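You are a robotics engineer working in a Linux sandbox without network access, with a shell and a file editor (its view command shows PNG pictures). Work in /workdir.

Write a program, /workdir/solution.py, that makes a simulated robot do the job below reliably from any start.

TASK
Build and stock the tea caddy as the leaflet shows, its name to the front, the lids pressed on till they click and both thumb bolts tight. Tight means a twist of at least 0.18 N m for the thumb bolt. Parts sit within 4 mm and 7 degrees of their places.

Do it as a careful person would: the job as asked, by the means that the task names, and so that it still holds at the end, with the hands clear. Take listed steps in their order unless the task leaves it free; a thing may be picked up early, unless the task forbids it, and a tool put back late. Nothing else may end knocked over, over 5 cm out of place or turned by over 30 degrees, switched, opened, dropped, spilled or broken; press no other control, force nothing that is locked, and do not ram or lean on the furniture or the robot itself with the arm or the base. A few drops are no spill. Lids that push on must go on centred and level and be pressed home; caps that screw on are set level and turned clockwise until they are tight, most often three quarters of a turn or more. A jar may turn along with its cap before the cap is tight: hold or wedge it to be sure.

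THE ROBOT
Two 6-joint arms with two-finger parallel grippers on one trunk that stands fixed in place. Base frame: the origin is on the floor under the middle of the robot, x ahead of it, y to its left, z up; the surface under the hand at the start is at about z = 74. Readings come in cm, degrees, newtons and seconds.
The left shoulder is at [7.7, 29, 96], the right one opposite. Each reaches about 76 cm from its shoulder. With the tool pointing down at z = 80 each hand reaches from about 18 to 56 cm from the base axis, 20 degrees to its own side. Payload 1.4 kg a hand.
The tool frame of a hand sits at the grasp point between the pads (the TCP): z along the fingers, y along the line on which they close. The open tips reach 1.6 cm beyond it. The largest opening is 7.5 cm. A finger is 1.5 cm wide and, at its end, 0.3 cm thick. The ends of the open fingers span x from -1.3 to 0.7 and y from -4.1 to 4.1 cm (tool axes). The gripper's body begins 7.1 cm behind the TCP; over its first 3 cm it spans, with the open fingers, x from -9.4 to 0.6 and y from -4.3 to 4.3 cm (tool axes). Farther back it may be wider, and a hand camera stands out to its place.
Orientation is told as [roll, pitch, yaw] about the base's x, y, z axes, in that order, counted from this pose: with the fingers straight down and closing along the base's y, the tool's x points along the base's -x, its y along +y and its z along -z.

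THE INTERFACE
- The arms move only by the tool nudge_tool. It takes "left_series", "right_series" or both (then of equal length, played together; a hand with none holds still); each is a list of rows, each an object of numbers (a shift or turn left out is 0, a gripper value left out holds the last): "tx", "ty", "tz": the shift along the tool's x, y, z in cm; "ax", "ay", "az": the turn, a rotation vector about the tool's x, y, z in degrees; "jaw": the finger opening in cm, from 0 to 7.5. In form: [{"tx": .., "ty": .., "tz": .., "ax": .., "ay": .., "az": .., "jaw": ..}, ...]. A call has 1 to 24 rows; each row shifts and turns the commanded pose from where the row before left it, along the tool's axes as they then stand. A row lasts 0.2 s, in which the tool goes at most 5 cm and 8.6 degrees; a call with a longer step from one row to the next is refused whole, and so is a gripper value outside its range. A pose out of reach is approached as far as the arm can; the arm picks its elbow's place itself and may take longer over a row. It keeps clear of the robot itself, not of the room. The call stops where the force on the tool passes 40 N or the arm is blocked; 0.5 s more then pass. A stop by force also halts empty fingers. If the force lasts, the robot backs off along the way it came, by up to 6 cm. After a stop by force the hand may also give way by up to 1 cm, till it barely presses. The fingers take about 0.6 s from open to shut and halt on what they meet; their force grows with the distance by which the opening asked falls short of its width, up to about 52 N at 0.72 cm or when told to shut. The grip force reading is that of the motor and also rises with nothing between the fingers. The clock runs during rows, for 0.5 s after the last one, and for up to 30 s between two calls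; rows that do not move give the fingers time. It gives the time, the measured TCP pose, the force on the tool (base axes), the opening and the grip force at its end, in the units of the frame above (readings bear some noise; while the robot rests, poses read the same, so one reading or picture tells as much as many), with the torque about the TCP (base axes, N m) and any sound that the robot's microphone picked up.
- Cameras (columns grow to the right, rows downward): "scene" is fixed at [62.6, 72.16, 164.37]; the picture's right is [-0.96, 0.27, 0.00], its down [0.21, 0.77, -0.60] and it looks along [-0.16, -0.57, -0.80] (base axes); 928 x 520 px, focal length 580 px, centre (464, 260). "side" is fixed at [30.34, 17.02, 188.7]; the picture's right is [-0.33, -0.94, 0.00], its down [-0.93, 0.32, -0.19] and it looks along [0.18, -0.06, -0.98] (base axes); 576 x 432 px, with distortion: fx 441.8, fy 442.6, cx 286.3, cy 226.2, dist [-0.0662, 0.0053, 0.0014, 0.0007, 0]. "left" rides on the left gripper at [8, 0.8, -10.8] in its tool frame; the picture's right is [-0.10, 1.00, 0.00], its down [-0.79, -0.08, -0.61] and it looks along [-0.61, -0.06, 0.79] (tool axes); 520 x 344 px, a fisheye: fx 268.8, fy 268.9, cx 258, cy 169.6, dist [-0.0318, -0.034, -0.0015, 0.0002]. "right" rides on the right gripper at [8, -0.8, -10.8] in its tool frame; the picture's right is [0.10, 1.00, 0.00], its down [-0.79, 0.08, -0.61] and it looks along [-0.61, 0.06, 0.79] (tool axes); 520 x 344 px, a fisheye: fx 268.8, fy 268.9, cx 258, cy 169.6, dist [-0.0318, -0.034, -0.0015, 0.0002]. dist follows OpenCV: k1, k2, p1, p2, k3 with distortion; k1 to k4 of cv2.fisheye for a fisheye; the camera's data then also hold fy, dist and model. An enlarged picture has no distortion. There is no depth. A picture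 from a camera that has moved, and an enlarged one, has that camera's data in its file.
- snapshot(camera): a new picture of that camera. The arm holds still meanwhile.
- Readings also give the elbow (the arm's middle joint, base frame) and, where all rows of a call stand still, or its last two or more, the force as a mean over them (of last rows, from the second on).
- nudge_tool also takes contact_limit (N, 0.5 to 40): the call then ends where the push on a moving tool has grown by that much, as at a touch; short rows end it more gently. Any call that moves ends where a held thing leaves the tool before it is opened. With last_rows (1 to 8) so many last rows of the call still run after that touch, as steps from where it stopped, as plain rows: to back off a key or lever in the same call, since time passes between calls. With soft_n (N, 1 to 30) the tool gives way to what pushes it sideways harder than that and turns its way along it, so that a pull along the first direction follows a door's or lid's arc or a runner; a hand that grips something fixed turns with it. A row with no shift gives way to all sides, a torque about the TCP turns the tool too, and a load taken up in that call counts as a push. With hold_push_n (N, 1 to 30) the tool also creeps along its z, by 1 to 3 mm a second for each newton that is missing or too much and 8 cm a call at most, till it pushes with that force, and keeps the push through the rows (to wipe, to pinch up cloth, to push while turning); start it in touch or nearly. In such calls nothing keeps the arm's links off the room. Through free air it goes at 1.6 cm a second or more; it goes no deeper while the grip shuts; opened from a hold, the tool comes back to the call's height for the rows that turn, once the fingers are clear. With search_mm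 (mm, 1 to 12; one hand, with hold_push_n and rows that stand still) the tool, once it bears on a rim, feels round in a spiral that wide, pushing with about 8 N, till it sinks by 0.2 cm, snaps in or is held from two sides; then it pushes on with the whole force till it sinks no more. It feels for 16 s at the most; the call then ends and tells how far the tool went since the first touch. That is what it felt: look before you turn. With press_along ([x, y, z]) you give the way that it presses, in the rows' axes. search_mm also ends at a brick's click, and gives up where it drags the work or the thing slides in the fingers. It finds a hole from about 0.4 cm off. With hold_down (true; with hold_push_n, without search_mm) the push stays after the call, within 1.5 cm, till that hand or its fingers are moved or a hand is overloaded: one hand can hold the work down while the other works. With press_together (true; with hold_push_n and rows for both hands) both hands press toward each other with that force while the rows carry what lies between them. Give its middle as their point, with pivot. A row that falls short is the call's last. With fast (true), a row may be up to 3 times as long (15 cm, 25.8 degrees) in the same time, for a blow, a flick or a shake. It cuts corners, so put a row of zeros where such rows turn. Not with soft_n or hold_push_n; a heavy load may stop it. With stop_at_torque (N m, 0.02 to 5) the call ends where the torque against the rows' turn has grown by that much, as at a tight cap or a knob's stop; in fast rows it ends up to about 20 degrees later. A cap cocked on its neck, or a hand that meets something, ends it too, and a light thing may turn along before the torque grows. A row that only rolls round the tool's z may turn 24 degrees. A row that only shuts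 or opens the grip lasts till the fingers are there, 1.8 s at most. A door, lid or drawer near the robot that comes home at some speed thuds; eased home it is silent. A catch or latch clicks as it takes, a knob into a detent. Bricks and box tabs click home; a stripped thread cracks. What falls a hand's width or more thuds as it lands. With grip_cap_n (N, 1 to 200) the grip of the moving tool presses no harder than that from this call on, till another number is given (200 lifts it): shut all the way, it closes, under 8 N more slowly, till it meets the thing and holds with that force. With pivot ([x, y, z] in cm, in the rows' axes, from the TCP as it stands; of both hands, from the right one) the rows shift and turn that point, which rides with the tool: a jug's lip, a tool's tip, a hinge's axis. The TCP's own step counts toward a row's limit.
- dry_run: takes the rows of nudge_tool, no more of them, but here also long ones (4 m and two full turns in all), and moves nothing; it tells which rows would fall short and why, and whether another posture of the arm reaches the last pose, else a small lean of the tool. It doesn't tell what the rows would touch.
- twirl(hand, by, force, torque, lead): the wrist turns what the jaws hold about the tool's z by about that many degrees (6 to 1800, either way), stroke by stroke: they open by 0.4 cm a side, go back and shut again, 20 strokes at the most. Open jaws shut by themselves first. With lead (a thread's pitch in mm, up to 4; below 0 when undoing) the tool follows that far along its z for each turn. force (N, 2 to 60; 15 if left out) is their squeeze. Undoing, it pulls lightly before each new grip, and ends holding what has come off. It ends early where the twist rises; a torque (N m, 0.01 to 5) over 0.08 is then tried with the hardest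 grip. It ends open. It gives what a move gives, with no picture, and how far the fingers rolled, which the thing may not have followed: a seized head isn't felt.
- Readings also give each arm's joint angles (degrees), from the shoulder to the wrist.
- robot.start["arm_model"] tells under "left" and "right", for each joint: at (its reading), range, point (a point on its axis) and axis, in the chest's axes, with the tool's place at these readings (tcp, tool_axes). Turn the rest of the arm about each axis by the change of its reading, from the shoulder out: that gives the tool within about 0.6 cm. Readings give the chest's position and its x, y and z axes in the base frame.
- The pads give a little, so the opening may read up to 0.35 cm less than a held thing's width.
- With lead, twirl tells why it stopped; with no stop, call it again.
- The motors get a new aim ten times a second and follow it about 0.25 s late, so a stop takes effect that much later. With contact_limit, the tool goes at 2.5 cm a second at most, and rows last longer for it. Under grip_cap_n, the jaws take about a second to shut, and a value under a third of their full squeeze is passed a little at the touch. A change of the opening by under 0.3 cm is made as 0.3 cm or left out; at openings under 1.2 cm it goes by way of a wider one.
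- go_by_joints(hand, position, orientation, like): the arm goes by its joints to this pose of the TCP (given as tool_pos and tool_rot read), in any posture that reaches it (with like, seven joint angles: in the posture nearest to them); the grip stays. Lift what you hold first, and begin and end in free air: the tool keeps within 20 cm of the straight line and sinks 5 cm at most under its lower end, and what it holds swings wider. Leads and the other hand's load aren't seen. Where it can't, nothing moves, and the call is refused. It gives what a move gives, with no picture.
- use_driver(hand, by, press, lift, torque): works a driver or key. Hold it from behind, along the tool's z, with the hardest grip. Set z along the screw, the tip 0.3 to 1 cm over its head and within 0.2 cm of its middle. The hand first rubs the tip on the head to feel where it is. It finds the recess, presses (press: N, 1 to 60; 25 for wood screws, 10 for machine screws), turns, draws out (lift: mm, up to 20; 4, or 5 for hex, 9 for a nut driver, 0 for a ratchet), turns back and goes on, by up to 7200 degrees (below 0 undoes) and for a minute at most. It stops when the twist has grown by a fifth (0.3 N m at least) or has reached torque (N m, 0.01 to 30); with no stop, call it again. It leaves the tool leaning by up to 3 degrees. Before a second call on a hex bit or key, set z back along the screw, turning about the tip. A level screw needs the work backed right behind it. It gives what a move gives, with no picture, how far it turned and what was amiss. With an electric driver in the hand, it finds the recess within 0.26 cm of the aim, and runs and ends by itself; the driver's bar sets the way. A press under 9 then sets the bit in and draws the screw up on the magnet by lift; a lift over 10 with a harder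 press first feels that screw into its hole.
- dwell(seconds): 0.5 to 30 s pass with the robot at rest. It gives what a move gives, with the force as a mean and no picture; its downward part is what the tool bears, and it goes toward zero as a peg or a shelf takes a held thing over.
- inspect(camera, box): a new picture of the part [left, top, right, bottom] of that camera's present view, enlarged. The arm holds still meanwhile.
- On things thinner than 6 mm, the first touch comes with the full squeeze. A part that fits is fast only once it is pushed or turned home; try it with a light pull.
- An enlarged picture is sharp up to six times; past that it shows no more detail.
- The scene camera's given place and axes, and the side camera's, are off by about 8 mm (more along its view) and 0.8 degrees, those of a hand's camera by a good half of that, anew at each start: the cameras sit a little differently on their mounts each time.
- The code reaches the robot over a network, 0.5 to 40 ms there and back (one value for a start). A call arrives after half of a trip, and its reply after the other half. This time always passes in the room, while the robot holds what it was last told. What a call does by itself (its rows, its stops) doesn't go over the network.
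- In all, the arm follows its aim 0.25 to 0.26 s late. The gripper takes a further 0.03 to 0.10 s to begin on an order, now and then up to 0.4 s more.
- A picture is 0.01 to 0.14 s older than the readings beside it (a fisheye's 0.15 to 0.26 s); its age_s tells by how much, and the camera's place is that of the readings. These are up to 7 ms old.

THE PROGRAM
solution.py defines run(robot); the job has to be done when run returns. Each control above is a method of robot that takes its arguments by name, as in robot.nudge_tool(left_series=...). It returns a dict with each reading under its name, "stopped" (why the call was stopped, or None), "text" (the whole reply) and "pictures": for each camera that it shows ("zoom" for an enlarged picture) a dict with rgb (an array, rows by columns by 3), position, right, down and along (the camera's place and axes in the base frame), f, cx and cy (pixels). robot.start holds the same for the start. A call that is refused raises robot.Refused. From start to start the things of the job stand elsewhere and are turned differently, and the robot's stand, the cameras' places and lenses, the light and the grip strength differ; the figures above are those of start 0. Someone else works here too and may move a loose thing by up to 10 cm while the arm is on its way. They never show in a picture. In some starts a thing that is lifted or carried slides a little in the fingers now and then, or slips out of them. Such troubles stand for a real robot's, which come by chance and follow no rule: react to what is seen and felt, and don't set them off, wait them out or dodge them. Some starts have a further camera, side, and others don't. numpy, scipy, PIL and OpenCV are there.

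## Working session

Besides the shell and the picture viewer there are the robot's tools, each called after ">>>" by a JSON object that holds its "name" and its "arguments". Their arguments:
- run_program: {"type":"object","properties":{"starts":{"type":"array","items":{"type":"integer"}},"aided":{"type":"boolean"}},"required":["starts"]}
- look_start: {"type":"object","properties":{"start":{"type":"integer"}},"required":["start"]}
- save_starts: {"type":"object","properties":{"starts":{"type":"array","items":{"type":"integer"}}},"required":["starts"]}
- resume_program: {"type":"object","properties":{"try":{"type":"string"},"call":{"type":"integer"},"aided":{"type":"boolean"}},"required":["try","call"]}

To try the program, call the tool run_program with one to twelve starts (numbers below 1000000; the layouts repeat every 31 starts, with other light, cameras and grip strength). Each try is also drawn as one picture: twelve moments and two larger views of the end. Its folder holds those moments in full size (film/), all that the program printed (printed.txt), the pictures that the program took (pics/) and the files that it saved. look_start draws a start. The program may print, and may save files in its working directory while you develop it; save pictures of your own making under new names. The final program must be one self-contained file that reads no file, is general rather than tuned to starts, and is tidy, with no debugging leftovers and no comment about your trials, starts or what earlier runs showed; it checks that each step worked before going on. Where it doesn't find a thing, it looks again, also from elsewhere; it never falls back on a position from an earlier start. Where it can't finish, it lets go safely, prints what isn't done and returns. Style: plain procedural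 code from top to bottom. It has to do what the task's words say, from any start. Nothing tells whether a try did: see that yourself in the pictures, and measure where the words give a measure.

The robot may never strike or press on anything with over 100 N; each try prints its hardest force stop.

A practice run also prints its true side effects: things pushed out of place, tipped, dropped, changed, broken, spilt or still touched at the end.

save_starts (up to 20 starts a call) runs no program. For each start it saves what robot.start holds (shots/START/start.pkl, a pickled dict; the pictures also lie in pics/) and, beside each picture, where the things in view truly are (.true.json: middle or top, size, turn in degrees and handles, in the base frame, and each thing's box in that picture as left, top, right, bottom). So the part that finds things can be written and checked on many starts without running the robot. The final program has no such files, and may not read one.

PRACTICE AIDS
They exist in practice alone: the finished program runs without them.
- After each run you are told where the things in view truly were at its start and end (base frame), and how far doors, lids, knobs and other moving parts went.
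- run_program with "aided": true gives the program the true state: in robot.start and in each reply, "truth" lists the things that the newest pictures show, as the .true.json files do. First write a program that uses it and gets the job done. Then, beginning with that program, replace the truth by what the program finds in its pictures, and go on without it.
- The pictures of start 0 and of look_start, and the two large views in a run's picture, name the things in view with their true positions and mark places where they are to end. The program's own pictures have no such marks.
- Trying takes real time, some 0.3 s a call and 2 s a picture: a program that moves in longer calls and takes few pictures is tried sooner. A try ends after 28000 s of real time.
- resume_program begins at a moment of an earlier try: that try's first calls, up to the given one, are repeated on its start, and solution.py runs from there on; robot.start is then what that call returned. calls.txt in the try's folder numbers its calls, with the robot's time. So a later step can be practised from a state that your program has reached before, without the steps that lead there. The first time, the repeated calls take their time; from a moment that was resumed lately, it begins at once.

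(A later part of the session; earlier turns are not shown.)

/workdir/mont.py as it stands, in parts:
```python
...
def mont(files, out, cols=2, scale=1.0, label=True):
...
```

```bash
cd /workdir; cat vis.py; cat models.py
```

```text
import itertools
import cv2
import numpy as np
from scipy.spatial import ConvexHull
from kin import *
TABLE=74.0
COLOUR=dict(table=(1,1,1),walnut=(.50,.33,.26),beech=(1.05,.86,.58),slate=(.42,.46,.53),gold=(.75,.55,.08),steel=(.45,.45,.47),
  hole=(.12,.09,.08),finger=(.22,.23,.25),knob=(.45,.35,.33),label=(1.05,1.05,1),white=(1.15,1.17,1.2),brown=(.38,.23,.18),blue=(.2,.4,.85),orange=(1.1,.5,.16),
  purple=(.4,.3,.75),green=(.15,.45,.22),yellow=(1,.73,.22),red=(.85,.25,.25),unknown=(np.nan,)*3)
def unit(v): return v/np.maximum(np.linalg.norm(v,axis=-1,keepdims=True),1e-9)
def carry(T,P): return np.asarray(P,float)@T[:3,:3].T+T[:3,3]
def block(x0,x1,y0,y1,z0,z1,colour,edges=True):
    lo,hi=np.sort([[x0,x1],[y0,y1],[z0,z1]]).T
    c=np.array(list(itertools.product(*zip(lo,hi))))
    lines=[c[[i,i|b]] for i in range(8) for b in (1,2,4) if not i&b] if edges else []
    return dict(n=np.r_[np.eye(3),-np.eye(3)],d=np.r_[hi,-lo],r=0,colour=colour,top=colour,lines=lines,corners=c)
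def drum(r,z0,z1,colour,top=None,x=0,y=0,edges=True):
    c=np.array(list(itertools.product((x-r,x+r),(y-r,y+r),(z0,z1))))
    return dict(n=np.array([UP,-UP]),d=np.array([z1,-z0]),r=r,at=np.array([x,y]),colour=colour,top=top or colour,lines=[],round=[(x,y,r,z0,z1)] if edges else [],corners=c)
def wedge(points,colour,lines=()):
    points=np.array(points,float); e=np.unique(ConvexHull(points).equations.round(6),axis=0)
    return dict(n=e[:,:3],d=-e[:,3],r=0,colour=colour,top=colour,lines=[points[list(l)] for l in lines],corners=points)
def shape(solids):
    c=np.vstack([s['corners'] for s in solids]); lo,hi=c.min(0),c.max(0)
    return dict(solids=solids,lo=lo,hi=hi,lines=np.array([l for s in solids for l in s['lines']]).reshape(-1,2,3),round=[r for s in solids for r in s.get('round',[])])
def make_view(p):
    u,_,vt=np.linalg.svd(np.c_[p['right'],p['down'],p['along']])
    flat=p['rgb'][::4,::4].reshape(-1,3).astype(np.float32); lum=flat.sum(1); a,b=np.percentile(lum,[65,92])
    white=np.median(flat[(lum>=a)&(lum<=b)],0)+1
    light=cv2.GaussianBlur((p['rgb']/white).astype(np.float32)**2,(0,0),.7)
    return dict(light=light,img=np.sqrt(light),rgb=p['rgb'],T=frame(p['position'],u@vt),f=np.array([p['f'],p.get('fy',p['f'])]),c=np.array([p['cx'],p['cy']])-.5,lens=p.get('model'),dist=p.get('dist'))
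def project(view,P):
    Q=(np.asarray(P,float)-view['T'][:3,3])@view['T'][:3,:3]; k=view['dist']
    if view['lens']=='fisheye':
        r=np.maximum(np.hypot(Q[...,0],Q[...,1]),1e-9); t=np.minimum(np.arctan2(r,Q[...,2]),1.35); s=t*t
        xy=Q[...,:2]*(t*(1+s*(k[0]+s*(k[1]+s*(k[2]+s*k[3]))))/r)[...,None]
    else:
        xy=Q[...,:2]/np.maximum(Q[...,2:],1e-3)
        if k is not None:
            x,y=xy[...,0],xy[...,1]; s=np.minimum(x*x+y*y,3); g=1+s*(k[0]+s*(k[1]+s*k[4]))
            xy=np.stack([x*g+2*k[2]*x*y+k[3]*(s+2*x*x),y*g+k[2]*(s+2*y*y)+2*k[3]*x*y],-1)
    return xy*view['f']+view['c']
def inside(view,uv,margin=3):
    h,w=view['img'].shape[:2]
    ok=(uv[...,0]>margin)&(uv[...,0]<w-1-margin)&(uv[...,1]>margin)&(uv[...,1]<h-1-margin)
    if view['lens']=='fisheye': ok&=np.linalg.norm(uv-view['c'],axis=-1)<250-margin
    return ok
def cast(scene,eye,rays):
    """Depth, shaded colour and owner of what each ray meets first."""
    depth=np.where(rays[:,2]<-1e-3,(TABLE-eye[2])/np.minimum(rays[:,2],-1e-3),1e4)
    colour=np.ones((len(rays),3)); owner=np.full(len(rays),-1)
    for number,thing in enumerate(scene):
        R=thing['T'][:3,:3]; o=(eye-thing['T'][:3,3])@R; m=thing['shape']
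        d=rays@R; d[np.abs(d)<1e-9]=1e-9
        a,b=(m['lo']-1e-3-o)/d,(m['hi']+1e-3-o)/d
        near=np.flatnonzero(np.maximum(np.minimum(a,b).max(1),0)<np.maximum(a,b).min(1))
        if not len(near): continue
        d=d[near]
        for s in m['solids']:
            along=s['n']@d.T; along[np.abs(along)<1e-9]=1e-9
            t=(s['d']-s['n']@o)[:,None]/along
            entries=np.where(along<0,t,-1e9); enter=entries.max(0); leave=np.where(along>0,t,1e9).min(0)
            side=np.full(len(d),-1e9)
            if s['r']:
                e=o[:2]-s['at']; aa=(d[:,:2]**2).sum(1); bb=d[:,:2]@e; root=bb*bb-aa*(e@e-s['r']**2)
                half=np.sqrt(np.maximum(root,0)); side=(-bb-half)/aa
                leave=np.where(root>0,np.minimum(leave,(-bb+half)/aa),-1e9)
            first=np.maximum(enter,side)
            hit=np.flatnonzero((first<leave)&(first>0)&(first<depth[near]))
            if not len(hit): continue
            normal=s['n'][entries[:,hit].argmax(0)]
            if s['r']:
                wall=side[hit]>enter[hit]
                normal[wall]=np.c_[(e+d[hit,:2]*side[hit,None])/s['r'],np.zeros(len(hit))][wall]
            paint=np.where(normal[:,2:]>.9,COLOUR[s['top']],COLOUR[s['colour']])
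            k=near[hit]; depth[k]=first[hit]; owner[k]=number; colour[k]=paint*(.7+.3*normal@R[2])[:,None]
    return depth,colour,owner
def outline(m,eye,gap,like=None):
    """Points on a shape's edges, with their directions, in the shape's frame."""
    like=like or m; P,D=[np.zeros((0,3))],[np.zeros((0,3))]
    lines=list(m['lines']); lengths=list(np.linalg.norm(like['lines'][:,1]-like['lines'][:,0],axis=1))
    for (x,y,r,z0,z1),other in zip(m['round'],like['round']):
        a=np.linspace(0,2*np.pi,int(np.clip(6.3*other[2]/gap,10,90)),endpoint=False); c,s=np.cos(a),np.sin(a)
        for z in (z0,z1):
            P.append(np.c_[x+r*c,y+r*s,z+0*a]); D.append(np.c_[-s,c,0*a])
        e=eye[:2]-(x,y); spread=np.arccos(min(1,r/max(np.linalg.norm(e),1e-6)))
        for a in np.arctan2(e[1],e[0])+np.array([-spread,spread]):
            lines.append([[x+r*np.cos(a),y+r*np.sin(a),z] for z in (z0,z1)]); lengths.append(other[4]-other[3])
    if lines:
        lines=np.array(lines); count=np.round(np.array(lengths)/gap+.2).astype(int); k=np.repeat(np.arange(len(count)),count)
        t=(np.arange(len(k))-np.repeat(np.cumsum(count)-count,count)+.5)/count[k]; d=lines[k,1]-lines[k,0]
        P.append(lines[k,0]+d*t[:,None]); D.append(unit(d))
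    return np.vstack(P),np.vstack(D)
def edges(view,things,scene,pitch=6):
    """The edges of these things that the view should show, with the step of colour across each."""
    eye=view['T'][:3,3]; f=view['f'][0]; parts=[]
    for k,thing in enumerate(things):
        o=carry(inv(thing['T']),eye); m=thing['shape']
        gap=pitch*max(np.linalg.norm(o-(m['lo']+m['hi'])/2),10)/f
        p,d=outline(m,o,gap); parts.append((p,carry(thing['T'],p),d@thing['T'][:3,:3].T,np.full(len(p),k),np.arange(len(p)),np.full(len(p),gap)))
    local,P,D,who,idx,gaps=[np.concatenate(x) for x in zip(*parts)]
    far=np.linalg.norm(P-eye,axis=1); ray=(P-eye)/far[:,None]; across=np.cross(ray,D); length=np.linalg.norm(across,axis=1)
    k=np.flatnonzero(inside(view,project(view,P))&(length>.25))
    k=k[cast(scene,eye,ray[k])[0]>far[k]-.05]
    across=unit(across[k])/f
    seen=cast(scene,eye,np.vstack([ray[k]+s*across for s in (-2.6,-.7,.7,2.6)]))[1].reshape(4,-1,3)
    step=seen[2]-seen[1]; contrast=np.linalg.norm(step,axis=1)
    clutter=np.linalg.norm(seen[0]-seen[1],axis=1)+np.linalg.norm(seen[3]-seen[2],axis=1)
    keep=(contrast>.07)&np.isfinite(clutter); k=k[keep]
    uv=project(view,P[k]); t=unit(project(view,P[k]+.01*D[k])-uv); n=t[:,::-1]*(1,-1)
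    n*=np.sign((n*(project(view,eye+ray[k]+across[keep])-uv)).sum(1))[:,None]
    contrast=contrast[keep]
    return dict(local=local[k],who=who[k],idx=idx[k],gap=gaps[k],uv=uv,n=n,step=step[keep],weight=np.minimum(contrast/.5,1)*length[k]*np.where(clutter[keep]>.3*contrast,.35,1))
def profiles(view,e,span):
    """How strongly the picture steps in the expected way, along each edge's normal."""
    s=np.arange(-span-1,span+2); t=e['n'][:,::-1]*(1,-1); total=0
    for side in (-1.7,0,1.7):
        uv=((e['uv']+side*t)[:,None]+s[:,None]*e['n'][:,None]).astype(np.float32)
        total=total+cv2.remap(view['light'],uv,None,cv2.INTER_LINEAR,borderMode=cv2.BORDER_REPLICATE)/3
    total=total/(2*np.sqrt(total).mean(1,keepdims=True)+.02)
    way=e['step']-.5*e['step'].mean(1,keepdims=True)
    return ((total[:,2:]-total[:,:-2])*way[:,None]).sum(2)/(way*e['step']).sum(1)[:,None]
def match(view,e,span):
    """Offset in pixels from each edge to the best fitting step in the picture, and how sure that is."""
    g=profiles(view,e,span+1); mid=g[:,1:-1]; s=np.arange(-span,span+1)
    score=np.where((mid>=g[:,:-2])&(mid>g[:,2:])&(mid>.08),np.minimum(mid,.6)*np.exp(-.5*(s/(.6*span+.5))**2),0)
    j=score.argmax(1); i=np.arange(len(j)); a,b,c=g[i,j],g[i,j+1],g[i,j+2]
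    return s[j]+np.clip(.5*(a-c)/np.minimum(a-2*b+c,-1e-6),-.5,.5),(score[i,j]>0)*np.clip(b/.3,0,1)
def slope(view,P,n):
    uv=project(view,P)
    return np.stack([((project(view,P+.01*a)-uv)*n).sum(1)*100 for a in np.eye(3)],1)
def draw(view,e,off=None,sure=None,scale=2):
    im=cv2.resize((255*(view['rgb'][...,::-1]/255.)**.7).astype(np.uint8),None,fx=scale,fy=scale,interpolation=cv2.INTER_CUBIC)
    for i,(u,n) in enumerate(zip(e['uv'],e['n'])):
        t=n[::-1]*(1,-1); col=(0,255,0) if off is None or (sure[i]>.3 and abs(off[i])<1) else (0,0,255)
        a,b=[tuple((((u+s*t+.5)*scale-.5)*16).astype(int)) for s in (-1.5,1.5)]
        cv2.line(im,a,b,col,1,cv2.LINE_AA,4)
    return im
def twist(x,pivot):
    R=rot(x[3:]); return frame(pivot-R@pivot+x[:3],R)
def freedom(members,pivot,sigma,axes=np.eye(3)):
    """A way in which some things or views may move together: shifts in cm and turns in degrees about a pivot."""
    return dict(members=members,pivot=np.array(pivot,float),basis=np.kron(np.eye(2),axes)*sigma,x=np.zeros(6))
def displace(free,x):
    step=free['basis']@x; M=twist(step,free['pivot'])
    for m in free['members']: m['T']=M@m['T']
    free['pivot']=free['pivot']+step[:3]; free['x']=free['x']+x
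def among(x,items): return any(x is y for y in items)
def placed(things,e):
    T=np.array([t['T'] for t in things])[e['who']]
    return np.einsum('nij,nj->ni',T[:,:3,:3],e['local'])+T[:,:3,3]
def system(view,things,e,frees,span):
    P=placed(things,e); r=e['off']-((project(view,P)-e['uv'])*e['n']).sum(1); g=slope(view,P,e['n'])
    noise=np.hypot(.5,.025*np.linalg.norm(g,axis=1))
    w=e['weight']*e['sure']/(2*noise)**2/(1+(r/np.maximum(noise*1.3,span/3))**2)**2
    J=np.zeros((len(P),6*len(frees)))
    for i,free in enumerate(frees):
        sign=np.array([among(t,free['members']) for t in things],float)[e['who']]-among(view,free['members'])
        if sign.any(): J[:,6*i:6*i+6]=sign[:,None]*np.c_[g,np.cross(P-free['pivot'],g)*np.pi/180]@free['basis']
    return J,r,w,noise,g
def fit(jobs,frees,spans):
    """Moves the freedoms till the things' edges lie on those in the pictures. Jobs are (view, things, scene)."""
    for span in spans:
        found=[]
        for view,things,scene in jobs:
            e=edges(view,things,scene)
            if len(e['uv']): e['off'],e['sure']=match(view,e,span); found.append((view,things,e))
        for _ in range(3):
            H=np.eye(6*len(frees)); b=-np.concatenate([f['x'] for f in frees])
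            for view,things,e in found:
                J,r,w,noise,_=system(view,things,e,frees,span); H+=J.T@(J*w[:,None]); b+=J.T@(w*r)
                e['good']=e['sure']*(np.abs(r)<2.2*noise); e['off2']=r
            for free,x in zip(frees,np.linalg.solve(H,b).reshape(-1,6)): displace(free,x)
    C=np.linalg.inv(H)
    for i,free in enumerate(frees): free['cov']=free['basis']@C[6*i:6*i+6,6*i:6*i+6]@free['basis'].T
    return found
def agreement(view,e,P,blur):
    """For each placing of the edge points P, how well the picture bears the edges out (0 to 1)."""
    if blur not in view:
        img=cv2.GaussianBlur(view['img'],(0,0),blur)
        view[blur]=[cv2.Sobel(img,cv2.CV_32F,a,1-a)*(2.5*np.hypot(blur,1)/8) for a in (1,0)]
    uv=project(view,P).astype(np.float32); way=e['step']-.5*e['step'].mean(1,keepdims=True); way/=(way*e['step']).sum(1)[:,None]
    gx,gy=[np.einsum('snc,nc->sn',cv2.remap(g,uv,None,cv2.INTER_LINEAR),way.astype(np.float32)) for g in view[blur]]
    across=gx*e['n'][:,0]+gy*e['n'][:,1]; along=np.abs(gx*e['n'][:,1]-gy*e['n'][:,0])
    return np.clip((across-.7*along)/.6,0,1)@e['weight']/e['weight'].sum()
def thin(e,most):
    k=np.linspace(0,len(e['uv'])-1,min(most,len(e['uv']))).astype(int); return {a:b[k] for a,b in e.items()}
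def seek(view,things,scene,free,grid,blur):
    """Tries a freedom at each point of a grid (in its sigmas) and leaves it at the best."""
    e=thin(edges(view,things,scene),250)
    if len(e['uv'])<8: return 0
    X=np.array(list(itertools.product(*grid)),float); S=X@free['basis'].T
    R=Rot.from_rotvec(S[:,3:],degrees=True).as_matrix(); P=placed(things,e)-free['pivot']
    P=(P-S[:,None,:3])@R if among(view,free['members']) else P@R.transpose(0,2,1)+S[:,None,:3]
    score=agreement(view,e,P+free['pivot'],blur)*(1-.015*((X+free['x'])**2).sum(1))
    displace(free,X[score.argmax()]); return score.max()
from vis import *
PAR=dict(a1=11.9,a2=11.4,b1=6.1,b2=5.6,floor=.6,le=3.4,ls=3.9,slot=.35,pitch=5.8,sx=14.3,sh=1.2,sd=2.8,hr=.4,
 lr_x=12.6,lr_y=1.6,lr_h=1.2,sr_x=6.0,sr_y=6.8,sr_h=1.2,notch=.35,nz=1.4,
 st_x=5.0,st_y0=-2.0,st_y1=2.0,st_h=2.4,st_b=.4,st_y2=4,st_y3=7,st_h2=10,st_x2=5.0,bx=4,by=5.5,bz=13,br=1.5,bh=1.0,bs=.3,ph=.45,
 barh=14.3,barr=.45,lidr=2.55,lidz0=.6,lidz1=1.0,knobr=.85,knobz=2.6,plug=2.2,lab0=4.4,lab1=6,tin_in=2.25,bk_in=2.2)
PAR.update(a1=11.85,a2=11.35,b1=6.05,b2=5.55,floor=1.2,le=4,ls=4,slot=.32,pitch=5.8,sx=14.2,sh=1.14,sd=2.6,hr=.33,lr_x=12.45,lr_y=1.6,lr_h=1,sr_x=6,sr_y=6.8,sr_h=1,notch=.3,nz=1.4,st_x=4.75,st_x2=4.75,st_y0=-2.5,st_y1=2,st_h=3,st_b=1,st_y2=4,st_y3=7,st_h2=10,barh=14.2,lidr=2.55,lidz0=.6,lidz1=.9,bx=3,by=5.5,bz=13.2,br=1.3,bh=.9,bs=.27,ph=.34,barr=.35,knobr=.9,knobz=2.4,lab0=4.5,lab1=6.15)
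def build(p):
    g=type('o',(),p); M={}
    s=[block(-g.a1,g.a1,-g.b1,g.b1,0,g.floor,'walnut',False)]
    for k in (-1,1):
        s+=[block(-g.a1,g.a1,k*g.b1,k*6.65,0,4,'walnut'),
            block(k*g.a1,k*(g.sx-g.sh),-6.65,6.65,0,4,'walnut'),block(k*(g.sx+g.sh),k*16.5,-6.65,6.65,0,4,'walnut'),
            block(k*(g.sx-g.sh),k*(g.sx+g.sh),-g.sh,g.sh,0,g.sd,'walnut'),drum(g.hr,g.sd,g.sd+.01,'hole',x=k*g.sx)]
        for j in (-1,1):
            s+=[block(k*(g.sx-g.sh),k*(g.sx+g.sh),j*g.sh,j*6.65,0,4,'walnut'),block(k*g.a2,k*g.a1,j*g.slot,j*g.b1,g.floor,g.le,'walnut'),
                block(k*g.slot,k*(g.pitch-g.slot),j*g.b2,j*g.b1,g.floor,g.ls,'walnut'),block(k*(g.pitch+g.slot),k*g.a1,j*g.b2,j*g.b1,g.floor,g.ls,'walnut')]
    M['caddy']=shape(s)
    M['long']=shape([block(-11.8,11.8,-.25,.25,0,g.nz,'beech')]+[block(k*a,k*b,-.25,.25,g.nz,2.8,'beech') for k in(-1,1) for a,b in((g.notch,g.pitch-g.notch),(g.pitch+g.notch,11.8))])
    M['short']=shape([block(-.25,.25,-6,6,2.8-g.nz,2.8,'beech')]+[block(-.25,.25,k*g.notch,k*6,0,2.8-g.nz,'beech') for k in(-1,1)])
    M['long rack']=shape([block(-g.lr_x,g.lr_x,-g.lr_y,g.lr_y,0,g.lr_h,'slate')])
    M['short rack']=shape([block(-g.sr_x,g.sr_x,-g.sr_y,g.sr_y,0,g.sr_h,'slate')])
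    M['stand']=shape([block(-g.st_x,g.st_x,g.st_y0,g.st_y1,0,g.st_h,'slate'),block(-g.st_x,g.st_x,g.st_y1,g.st_y2,0,g.st_b,'slate'),block(-g.st_x2,g.st_x2,g.st_y2,g.st_y3,0,g.st_h2,'slate')])
    M['post']=shape([block(-1.1,1.1,-1.1,1.1,0,9.6,'beech'),drum(g.ph,9.6,9.61,'hole')])
    M['bolt']=shape([drum(g.br,0,g.bh,'gold'),drum(g.bs,-12,0,'steel')])
    M['bar']=shape([block(-16.2,16.2,-1.7,1.7,0,2,'walnut')]+[drum(g.barr,2,2.01,'hole',x=k*g.barh) for k in(-1,1)])
    M['lid']=shape([drum(g.lidr,g.lidz0,g.lidz1,'gold'),drum(g.knobr,g.lidz1,g.knobz,'knob'),drum(g.plug,0,g.lidz0,'gold')])
    for c in ('white','brown','blue','orange'): M[c]=shape([block(-2.55,2.55,-2.55,2.55,0,4.6,c)])
    for c in ('purple','green','yellow'): M[c]=shape([drum(2.55,0,7.4,c),drum(2.56,g.lab0,g.lab1,'label'),drum(g.tin_in,7.4,7.41,'unknown',edges=False)])
    M['red']=shape([drum(2.55,0,7.4,'red'),drum(g.bk_in,7.4,7.41,'brown')])
    return M
NAMES={'tea caddy':'caddy','long divider':'long','short divider':'short','sugar carton':'white','coffee carton':'brown','creamer carton':'blue','cocoa carton':'orange','black tea tin':'purple','green tea tin':'green','camomile tin':'yellow','spoon beaker':'red','handle post':'post','handle bar':'bar'}
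def from_truth(tr,M,p):
    out=[]
    def add(kind,T): out.append(dict(kind=kind,T=T,shape=M[kind]))
    for t in tr: add(NAMES[t['name']],frame([*t['centre'][:2],t['foot_top_z'][0]],rot([0,0,t['yaw']])))
    get=lambda k:[t['T'] for t in out if t['kind']==k]
    for k,r in(('long','long rack'),('short','short rack'),('post','stand')):
        T=get(k)[0].copy(); T[:3,3]=np.mean([x[:3,3] for x in get(k)],0); T[2,3]=74; add(r,T)
    for k in(-1,1): add('bolt',T@frame([k*p['bx'],p['by'],p['bz']]))
    return out
def hand_mask(opening):
    s=[block(-10,1.2,-5.3,5.3,-13,-6.6,'unknown',False)]
    for k in(-1,1):
        a=opening/2
        s.append(wedge([(x,k*y,z) for z,xs,ys in((2.1,(-1.6,1.1),(a-.5,a+.8)),(-7,(-7.5,1.3),(a-.5,a+3.6))) for x in xs for y in ys],'unknown'))
    return shape(s)
```

View /workdir/start0/pics/000_scene.png

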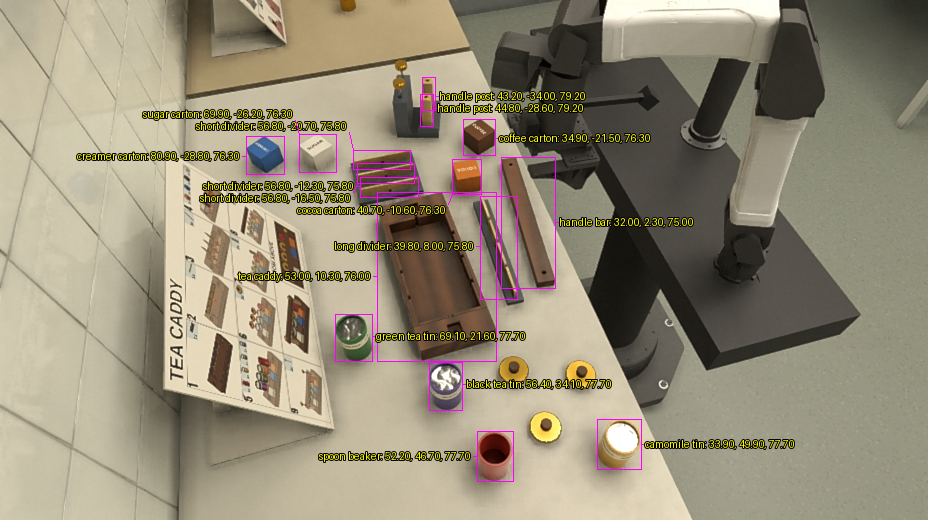

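View /workdir/start0/pics/000_left.png

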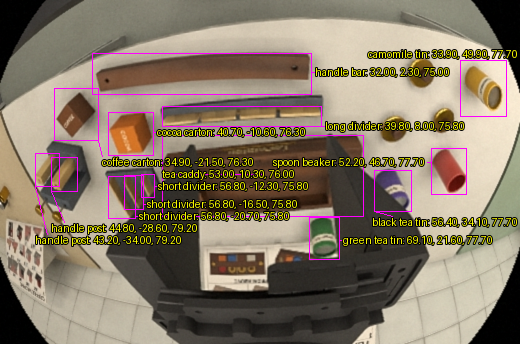

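```bash
cd /workdir; ls runs runs/*; cat solution.py; cat t6.py; cat t2.py; cat mont.py; ls shots/0 shots/0/pics; cat shots/0/pics/000_scene.true.json | head -50
```

```text
runs:
002_start0
003_start3
004_start1
004_start10
004_start13
004_start14
004_start3
004_start8
005_start0
006_start15
007_start15
008_start15
009_start15

runs/002_start0:
calls.txt
film
film.png
pics
printed.txt
solution.py

runs/003_start3:
pics

runs/004_start1:
calls.txt
film
film.png
pics
printed.txt
solution.py

runs/004_start10:
calls.txt
film
film.png
pics
printed.txt
solution.py

runs/004_start13:
calls.txt
film
film.png
pics
printed.txt
solution.py

runs/004_start14:
calls.txt
film
film.png
pics
printed.txt
solution.py

runs/004_start3:
calls.txt
film
film.png
pics
printed.txt
solution.py

runs/004_start8:
calls.txt
film
film.png
pics
printed.txt
solution.py

runs/005_start0:
calls.txt
film
film.png
pics
printed.txt
solution.py

runs/006_start15:
calls.txt
film
film.png
pics
pics.pkl
printed.txt
solution.py

runs/007_start15:
calls.txt
film
film.png
pics
pics.pkl
printed.txt
solution.py

runs/008_start15:
calls.txt
film
film.png
log.pkl
pics
pics.pkl
printed.txt
solution.py

runs/009_start15:
calls.txt
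film
film.png
pics
pics.pkl
printed.txt
solution.py
import sys; sys.path.insert(0,'/workdir')
from dev import *
def run(robot):
    begin(robot)
    go('left',tool([38,20,91],0),jaw=5); go('right',tool([38,-20,96],0,0)); r=go('right',tool([37,-2,96],85,35))
    for yaw in (0,85,-60):
        go('left',tool([38,20,91],yaw)); S['r']=robot.dwell(seconds=.5); shot('right',None,'other'); shot('right',[165,140,325,300],'other'); shot('left')
    go('right',tool([38,-20,96],0,0)); 
    for h,s in SIDE.items():
        go(h,tool([40,s*22,93],0,-10) if s<0 else tool([34,50,90],0,0))
        for j in (7.5,6,4.5,3,1.5,0):
            go(h,S['cmd'][h],jaw=j); S['r']=robot.dwell(seconds=.7); shot(h,None,'jaw')
    save()
from t2 import *
from scipy.optimize import least_squares
D=pickle.load(open('tmp/D.pkl','rb'))
def lever(q):
    c=lambda e:np.cos(np.radians(e)); e=90-q[1]-q[2]-q[3]; b=np.radians(q[4]-90)
    t5=(.5+.5*np.cos(b))*c(e)*.25; t4=c(103.77-q[1]-q[2])*.6+t5; t2=c(90-q[1])+t4
    return np.array([0,t2,t4,t5*4,-np.sin(b)*np.sin(np.radians(e))*-1,0])
def model(x,T,h):
    q=ik(T,h); return twist(x[18:24],np.array([6,30*SIDE[h],96]))@fk(q+x[:6]+x[6:12]*lever(q),h)@twist(x[12:18],np.zeros(3))
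def diff(A,B): return np.r_[B[:3,3]-A[:3,3],rvec(B[:3,:3]@A[:3,:3].T)]
for name,sig in (('off+mount',[3]*6+[1e-3]*6+[.4]*3+[.4]*3+[1e-3]*6),('+sag',[3]*6+[1]*6+[.4]*3+[.4]*3+[1e-3]*6),('+base',[3]*6+[1]*6+[.4]*3+[.4]*3+[1]*6),('+mount free',[3]*6+[1]*6+[1]*3+[4]*3+[1]*6),('nojoint',[1e-3]*6+[1]*6+[1]*3+[4]*3+[1]*6)):
  for h in D:
    f=lambda x:np.r_[np.concatenate([diff(model(x,A,h),B)/[.1,.1,.1,.3,.3,.3] for A,B in D[h]]),x/sig]
    x=least_squares(f,np.zeros(24)).x; r=np.array([diff(model(x,A,h),B) for A,B in D[h]])
    print(name,h,r.std(0),'\n   ',x[:6],x[6:12],x[12:18],x[18:])
import pickle,time,json,glob,sys
from models import *
from mont import mont
np.set_printoptions(precision=2,suppress=True,linewidth=170)
def truth_of(s):
    T={}
    for f in sorted(glob.glob(f'shots/{s}/pics/*.true.json')):
        for t in json.load(open(f))['things']: T[(t['name'],tuple(t['centre']))]=t
    return list(T.values())
if __name__=='__main__':
  P=pickle.load(open('runs/007_start15/pics.pkl','rb'))[:35]+pickle.load(open('runs/006_start15/pics.pkl','rb'))[2:]
  M=build(PAR); things=from_truth(truth_of(15),M,PAR); ims=[]; out=[]
  sure=[t for t in things if t['kind'] not in('stand','bolt','long rack','short rack')]
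  for i,p in enumerate(P):
    v=make_view(p); h=dict(T=read_pose(p['read'],p['cam']),shape=hand_mask(7.5)); T0=h['T'].copy(); V0=v['T'].copy()
    if not v['lens']:
        v['T']=out[-1][0]['T'].copy(); out.append((v,out[-1][1],p)); continue
    sc=things+[h]; f=freedom([v,h],T0[:3,3],[.6,.6,.6,3,3,3],T0[:3,:3])
    t0=time.time(); g=np.linspace(-2,2,11)
    s=seek(v,sure,sc,f,[[0],[0],[0],g,g,g],4)
    g=np.linspace(-1.2,1.2,5)
    s=seek(v,sure,sc,f,[g,g,g,[-.25,0,.25],[-.25,0,.25],[-.25,0,.25]],3)
    r=fit([(v,sure,sc)],[f],[10,7,5,3,3]); e=r[0][2]
    print(i,p['tag'],'%.2f %.2f %d %.1fs'%(s,e['good']@e['weight']/e['weight'].sum(),len(e['uv']),time.time()-t0),h['T'][:3,3]-T0[:3,3],rvec(T0[:3,:3].T@h['T'][:3,:3]),ik(h['T'],p['cam'])-ik(T0,p['cam']))
    out.append((v,h,p))
    e=edges(v,things,sc); ims.append(draw(v,e,*match(v,e,3),scale=1.2))
  pickle.dump(out,open('tmp/views.pkl','wb'))
  mont(ims[:3]+ims[5:8],'tmp/a.png',3)
import sys, cv2, numpy as np
def mont(files, out, cols=2, scale=1.0, label=True):
    ims=[cv2.imread(f) if isinstance(f,str) else f for f in files]
    ims=[cv2.resize(i,None,fx=scale,fy=scale,interpolation=cv2.INTER_AREA if scale<1 else cv2.INTER_CUBIC) for i in ims]
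    h=max(i.shape[0] for i in ims); w=max(i.shape[1] for i in ims)
    rows=(len(ims)+cols-1)//cols
    M=np.zeros((rows*h,cols*w,3),np.uint8)
    for k,i in enumerate(ims):
        i=i.copy()
        if label and isinstance(files[k],str): cv2.putText(i,'/'.join(files[k].split('/')[-3::2]),(3,12),0,0.4,(0,255,255),1)
        M[k//cols*h:k//cols*h+i.shape[0],k%cols*w:k%cols*w+i.shape[1]]=i
    cv2.imwrite(out,M)
if __name__=='__main__':
    mont(sys.argv[4:],sys.argv[1],int(sys.argv[2]),float(sys.argv[3]))
shots/0:
pics
start.pkl

shots/0/pics:
000_left.json
000_left.png
000_left.true.json
000_right.json
000_right.png
000_right.true.json
000_scene.json
000_scene.png
000_scene.true.json
000_side.json
000_side.png
000_side.true.json
{"time_s": 0.0, "things": [{"name": "tea caddy", "centre": [53.0, 10.3, 76.0], "size": [33.0, 13.3, 4.0], "yaw": -88.0, "tilt": 0, "foot_top_z": [74.0, 78.0], "box": [377, 192, 496, 361]}, {"name": "long divider", "centre": [39.8, 8.0, 75.8], "size": [23.6, 0.5, 2.8], "yaw": -91.0, "tilt": 0, "foot_top_z": [74.4, 77.2], "box": [480, 196, 517, 299]}, {"name": "short divider", "centre": [56.8, -12.3, 75.8], "size": [0.5, 12.0, 2.8], "yaw": -90.0, "tilt": 0, "foot_top_z": [74.4, 77.2], "box": [360, 177, 418, 197]}, {"name": "short divider", "centre": [56.8, -16.5, 75.8], "size": [0.5, 12.0, 2.8], "yaw": -90.0, "tilt": 0, "foot_top_z": [74.4, 77.2], "box": [357, 163, 414, 183]}, {"name": "short divider", "centre": [56.8, -20.7, 75.8], "size": [0.5, 12.0, 2.8], "yaw": -90.0, "tilt": 0, "foot_top_z": [74.4, 77.2], "box": [353, 150, 410, 169]}, {"name": "sugar carton", "centre": [69.9, -26.2, 76.3], "size": [5.1, 5.1, 4.6], "yaw": -150.0, "tilt": 0, "foot_top_z": [74.0, 78.6], "box": [299, 134, 336, 172]}, {"name": "coffee carton", "centre": [34.9, -21.5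, 76.3], "size": [5.1, 5.1, 4.6], "yaw": 115.0, "tilt": 0, "foot_top_z": [74.0, 78.6], "box": [463, 119, 495, 155]}, {"name": "creamer carton", "centre": [80.9, -28.8, 76.3], "size": [5.1, 5.1, 4.6], "yaw": -55.0, "tilt": 0, "foot_top_z": [74.0, 78.6], "box": [246, 136, 284, 174]}, {"name": "cocoa carton", "centre": [40.7, -10.6, 76.3], "size": [5.1, 5.1, 4.6], "yaw": -3.0, "tilt": 0, "foot_top_z": [74.0, 78.6], "box": [452, 159, 481, 194]}, {"name": "black tea tin", "centre": [56.4, 34.1, 77.7], "size": [5.1, 5.1, 7.4], "yaw": 81.0, "tilt": 0, "foot_top_z": [74.0, 81.4], "box": [429, 362, 462, 410]}, {"name": "green tea tin", "centre": [69.1, 21.6, 77.7], "size": [5.1, 5.1, 7.4], "yaw": 34.0, "tilt": 0, "foot_top_z": [74.0, 81.4], "box": [335, 314, 372, 361]}, {"name": "camomile tin", "centre": [33.9, 49.9, 77.7], "size": [5.1, 5.1, 7.4], "yaw": -32.0, "tilt": 0, "foot_top_z": [74.0, 81.4], "box": [597, 419, 641, 469]}, {"name": "spoon beaker", "centre": [52.2, 46.7, 77.7], "size": [5.1, 5.1, 7.4], "yaw": 128.0, "tilt": 0, "foot_top_z": [74.0, 81.4], "box": [477, 431, 513, 481]}, {"name": "handle post", "centre": [44.8, -28.6, 79.2], "size": [2.2, 2.2, 9.6], "yaw": -107.0, "tilt": 0, "foot_top_z": [74.4, 84.0], "box": [420, 94, 433, 126]}, {"name": "handle post", "centre": [43.2, -34.0, 79.2], "size": [2.2, 2.2, 9.6], "yaw": -107.0, "tilt": 0, "foot_top_z": [74.4, 84.0], "box": [422, 77, 435, 110]}, {"name": "handle bar", "centre": [32.0, 2.3, 75.0], "size": [32.4, 3.4, 2.0], "yaw": -95.0, "tilt": 0, "foot_top_z": [74.0, 76.0], "box": [501, 157, 555, 288]}]}
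```

```bash
cd /workdir; cat > t8.py <<'E'
from t2 import *
P=pickle.load(open('runs/009_start15/pics.pkl','rb'))
for i,p in enumerate(P): print(i,p['cam'],p['tag'],p['rgb'].shape,p['read'][p['cam']+'_opening'])
J=[p for p in P if p['tag']=='jaw']
g=lambda p:(255*(p['rgb'][...,::-1]/255.)**.55).astype(np.uint8)
mont([g(J[i])[130:344,100:420] for i in (0,2,5,6,8,11)],'tmp/a.png',3,1.7)
mont([g(P[i]) for i in (1,4,7)],'tmp/b.png',3,1)
E
python3 t8.py
```

```text
0 right other (344, 520, 3) 7.5
1 right other (520, 520, 3) 7.5
2 left  (344, 520, 3) 5.0
3 right other (344, 520, 3) 7.5
4 right other (520, 520, 3) 7.5
5 left  (344, 520, 3) 5.0
6 right other (344, 520, 3) 7.5
7 right other (520, 520, 3) 7.5
8 left  (344, 520, 3) 5.0
9 left jaw (344, 520, 3) 7.5
10 left jaw (344, 520, 3) 6.0
11 left jaw (344, 520, 3) 4.5
12 left jaw (344, 520, 3) 3.0
13 left jaw (344, 520, 3) 1.5
14 left jaw (344, 520, 3) 0.0
15 right jaw (344, 520, 3) 7.5
16 right jaw (344, 520, 3) 6.0
17 right jaw (344, 520, 3) 4.5
18 right jaw (344, 520, 3) 3.0
19 right jaw (344, 520, 3) 1.5
20 right jaw (344, 520, 3) 0.0
```

View /workdir/tmp/a.png

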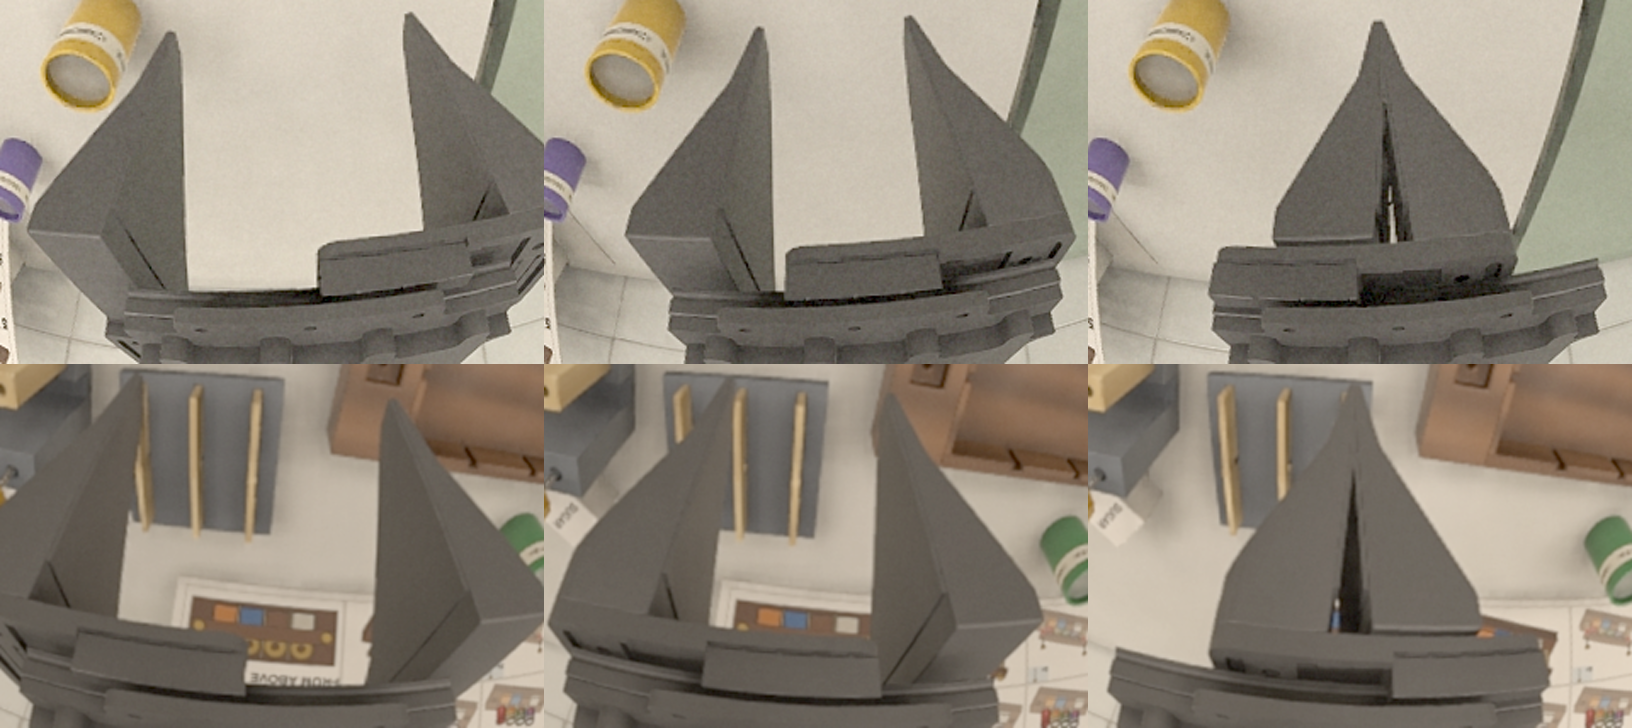

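View /workdir/tmp/b.png

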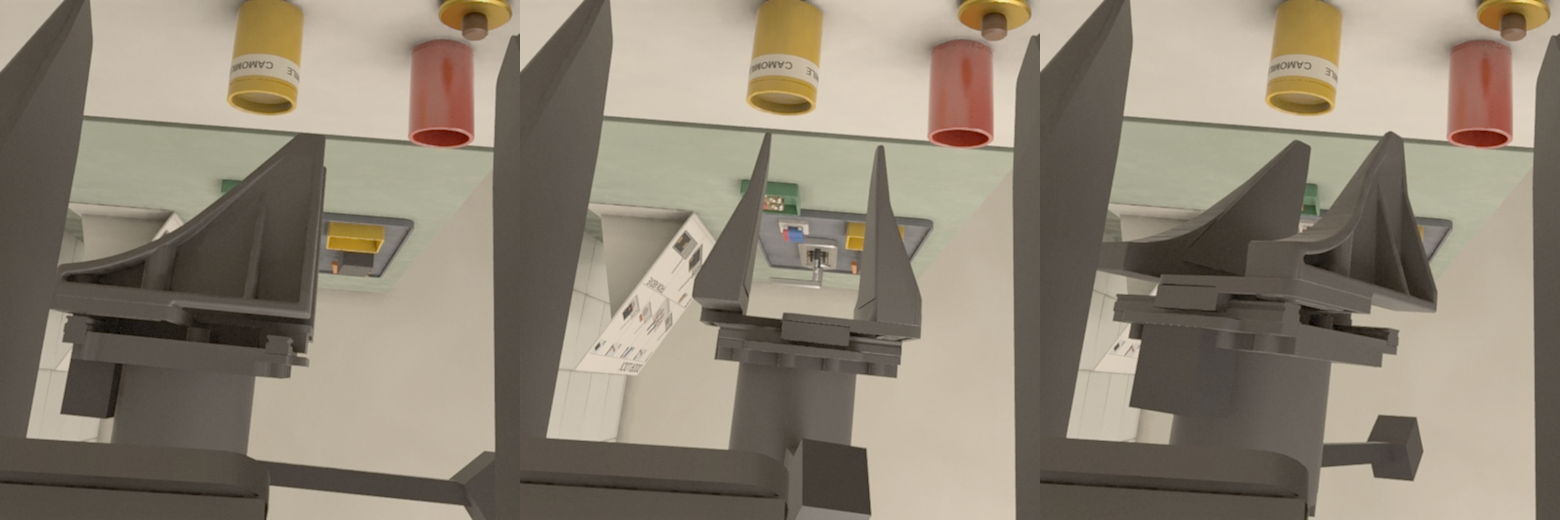

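```bash
cd /workdir; cat bundle.py; cat runs/009_start15/calls.txt | head -8; python3 - <<'E'
import pickle
s=pickle.load(open('/workdir/shots/0/start.pkl','rb'))
print(s.keys()); print(s['text'][:1500]); print({k:v for k,v in s['pictures']['left'].items() if k!='rgb'})
E
```

```text
from models import *
import models
def bundle(jobs,frees,things,par,names,spans,build=build,sig=.5):
    for span in spans:
        M=build(par)
        for t in things: t['shape']=M[t['kind']]
        MP={n:build({**par,n:par[n]+.01}) for n in names}
        nf=6*len(frees); H=np.eye(nf+len(names)); b=np.r_[-np.concatenate([f['x'] for f in frees]),np.zeros(len(names))]; H[nf:,nf:]/=sig**2
        tot=[]
        for view,ths,scene in jobs:
            e=edges(view,ths,scene)
            if len(e['uv'])<5: continue
            sp=span if view['lens'] else int(span*1.8)
            e['off'],e['sure']=match(view,e,sp)
            J,r,w,noise,g=system(view,ths,e,frees,sp); Jp=np.zeros((len(r),len(names)))
            for k,t in enumerate(ths):
                m=np.flatnonzero(e['who']==k)
                if not len(m): continue
                o=carry(inv(t['T']),view['T'][:3,3])
                for j,n in enumerate(names):
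                    s=MP[n][t['kind']]
                    if np.array_equal(s['lines'],t['shape']['lines']) and s['round']==t['shape']['round']: continue
                    p=outline(s,o,e['gap'][m[0]],t['shape'])[0][e['idx'][m]]
                    Jp[m,j]=(((p-e['local'][m])@t['T'][:3,:3].T)*g[m]).sum(1)*100
            J=np.c_[J,Jp]; H+=J.T@(J*w[:,None]); b+=J.T@(w*r); tot.append(np.median(np.abs(r[e['sure']>.3])))
        x=np.linalg.solve(H,b)
        for i,f in enumerate(frees): displace(f,x[6*i:6*i+6])
        for j,n in enumerate(names): par[n]+=x[nf+j]
        print(span,np.mean(tot).round(3),end='; ')
    sd=np.sqrt(np.diag(np.linalg.inv(H)))[nf:]
    print('\n',', '.join(f'{n}={par[n]:.2f}({s:.2f})' for n,s in zip(names,sd)))
1 1.8 s nudge_tool
2 3.9 s nudge_tool
3 7.0 s nudge_tool
4 7.7 s nudge_tool
5 8.7 s dwell
6 8.7 s snapshot
7 8.7 s inspect
8 8.8 s snapshot
dict_keys(['stopped', 'text', 'time', 'left_tool_pos', 'left_tool_rot', 'left_ft_force', 'left_ft_torque', 'left_opening', 'left_gripper_force', 'left_joint angles', 'left_elbow', 'right_tool_pos', 'right_tool_rot', 'right_ft_force', 'right_ft_torque', 'right_opening', 'right_gripper_force', 'right_joint angles', 'right_elbow', 'chest position', 'chest axes', 'pictures', 'arm_model'])
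time: 0.0
left_tool_pos: [30.33, 13.55, 99.55]
left_tool_rot: [-0.5, 0.1, -0.3]
left_ft_force: [0.1, 0.6, -0.1]
left_ft_torque: [0.03, -0.01, 0.02]
left_opening: 7.5
left_gripper_force: 0.0
left_joint angles: [29.6, 12.9, 0.0, 86.7, 80.3, 89.5, 29.2]
left_elbow: [12.9, 26.12, 121.69]
right_tool_pos: [27.75, -44.2, 99.41]
right_tool_rot: [-0.8, -0.1, -0.2]
right_ft_force: [-0.3, 0.8, -0.1]
right_ft_torque: [-0.01, 0.02, 0.0]
right_opening: 7.5
right_gripper_force: 0.0
right_joint angles: [-28.1, 5.2, 0.0, 96.0, 78.4, 90.7, -27.9]
right_elbow: [9.91, -32.12, 122.31]
chest position: [0.01, 0.01, 95.99]
chest axes: [[1.0, -0.0002, 0.0], [0.0002, 1.0, 0.0], [0.0, 0.0, 1.0]]
{'position': array([ 22.36,  14.35, 110.34]), 'right': array([ 0.103 ,  0.9946, -0.0098]), 'down': array([ 0.7882, -0.0756,  0.6108]), 'along': array([ 0.6068, -0.0706, -0.7917]), 'f': 268.8, 'cx': 258.0, 'cy': 169.6, 'fy': 268.9, 'dist': array([-0.0318, -0.034 , -0.0015,  0.0002]), 'model': 'fisheye', 'age_s': 0.211}
```

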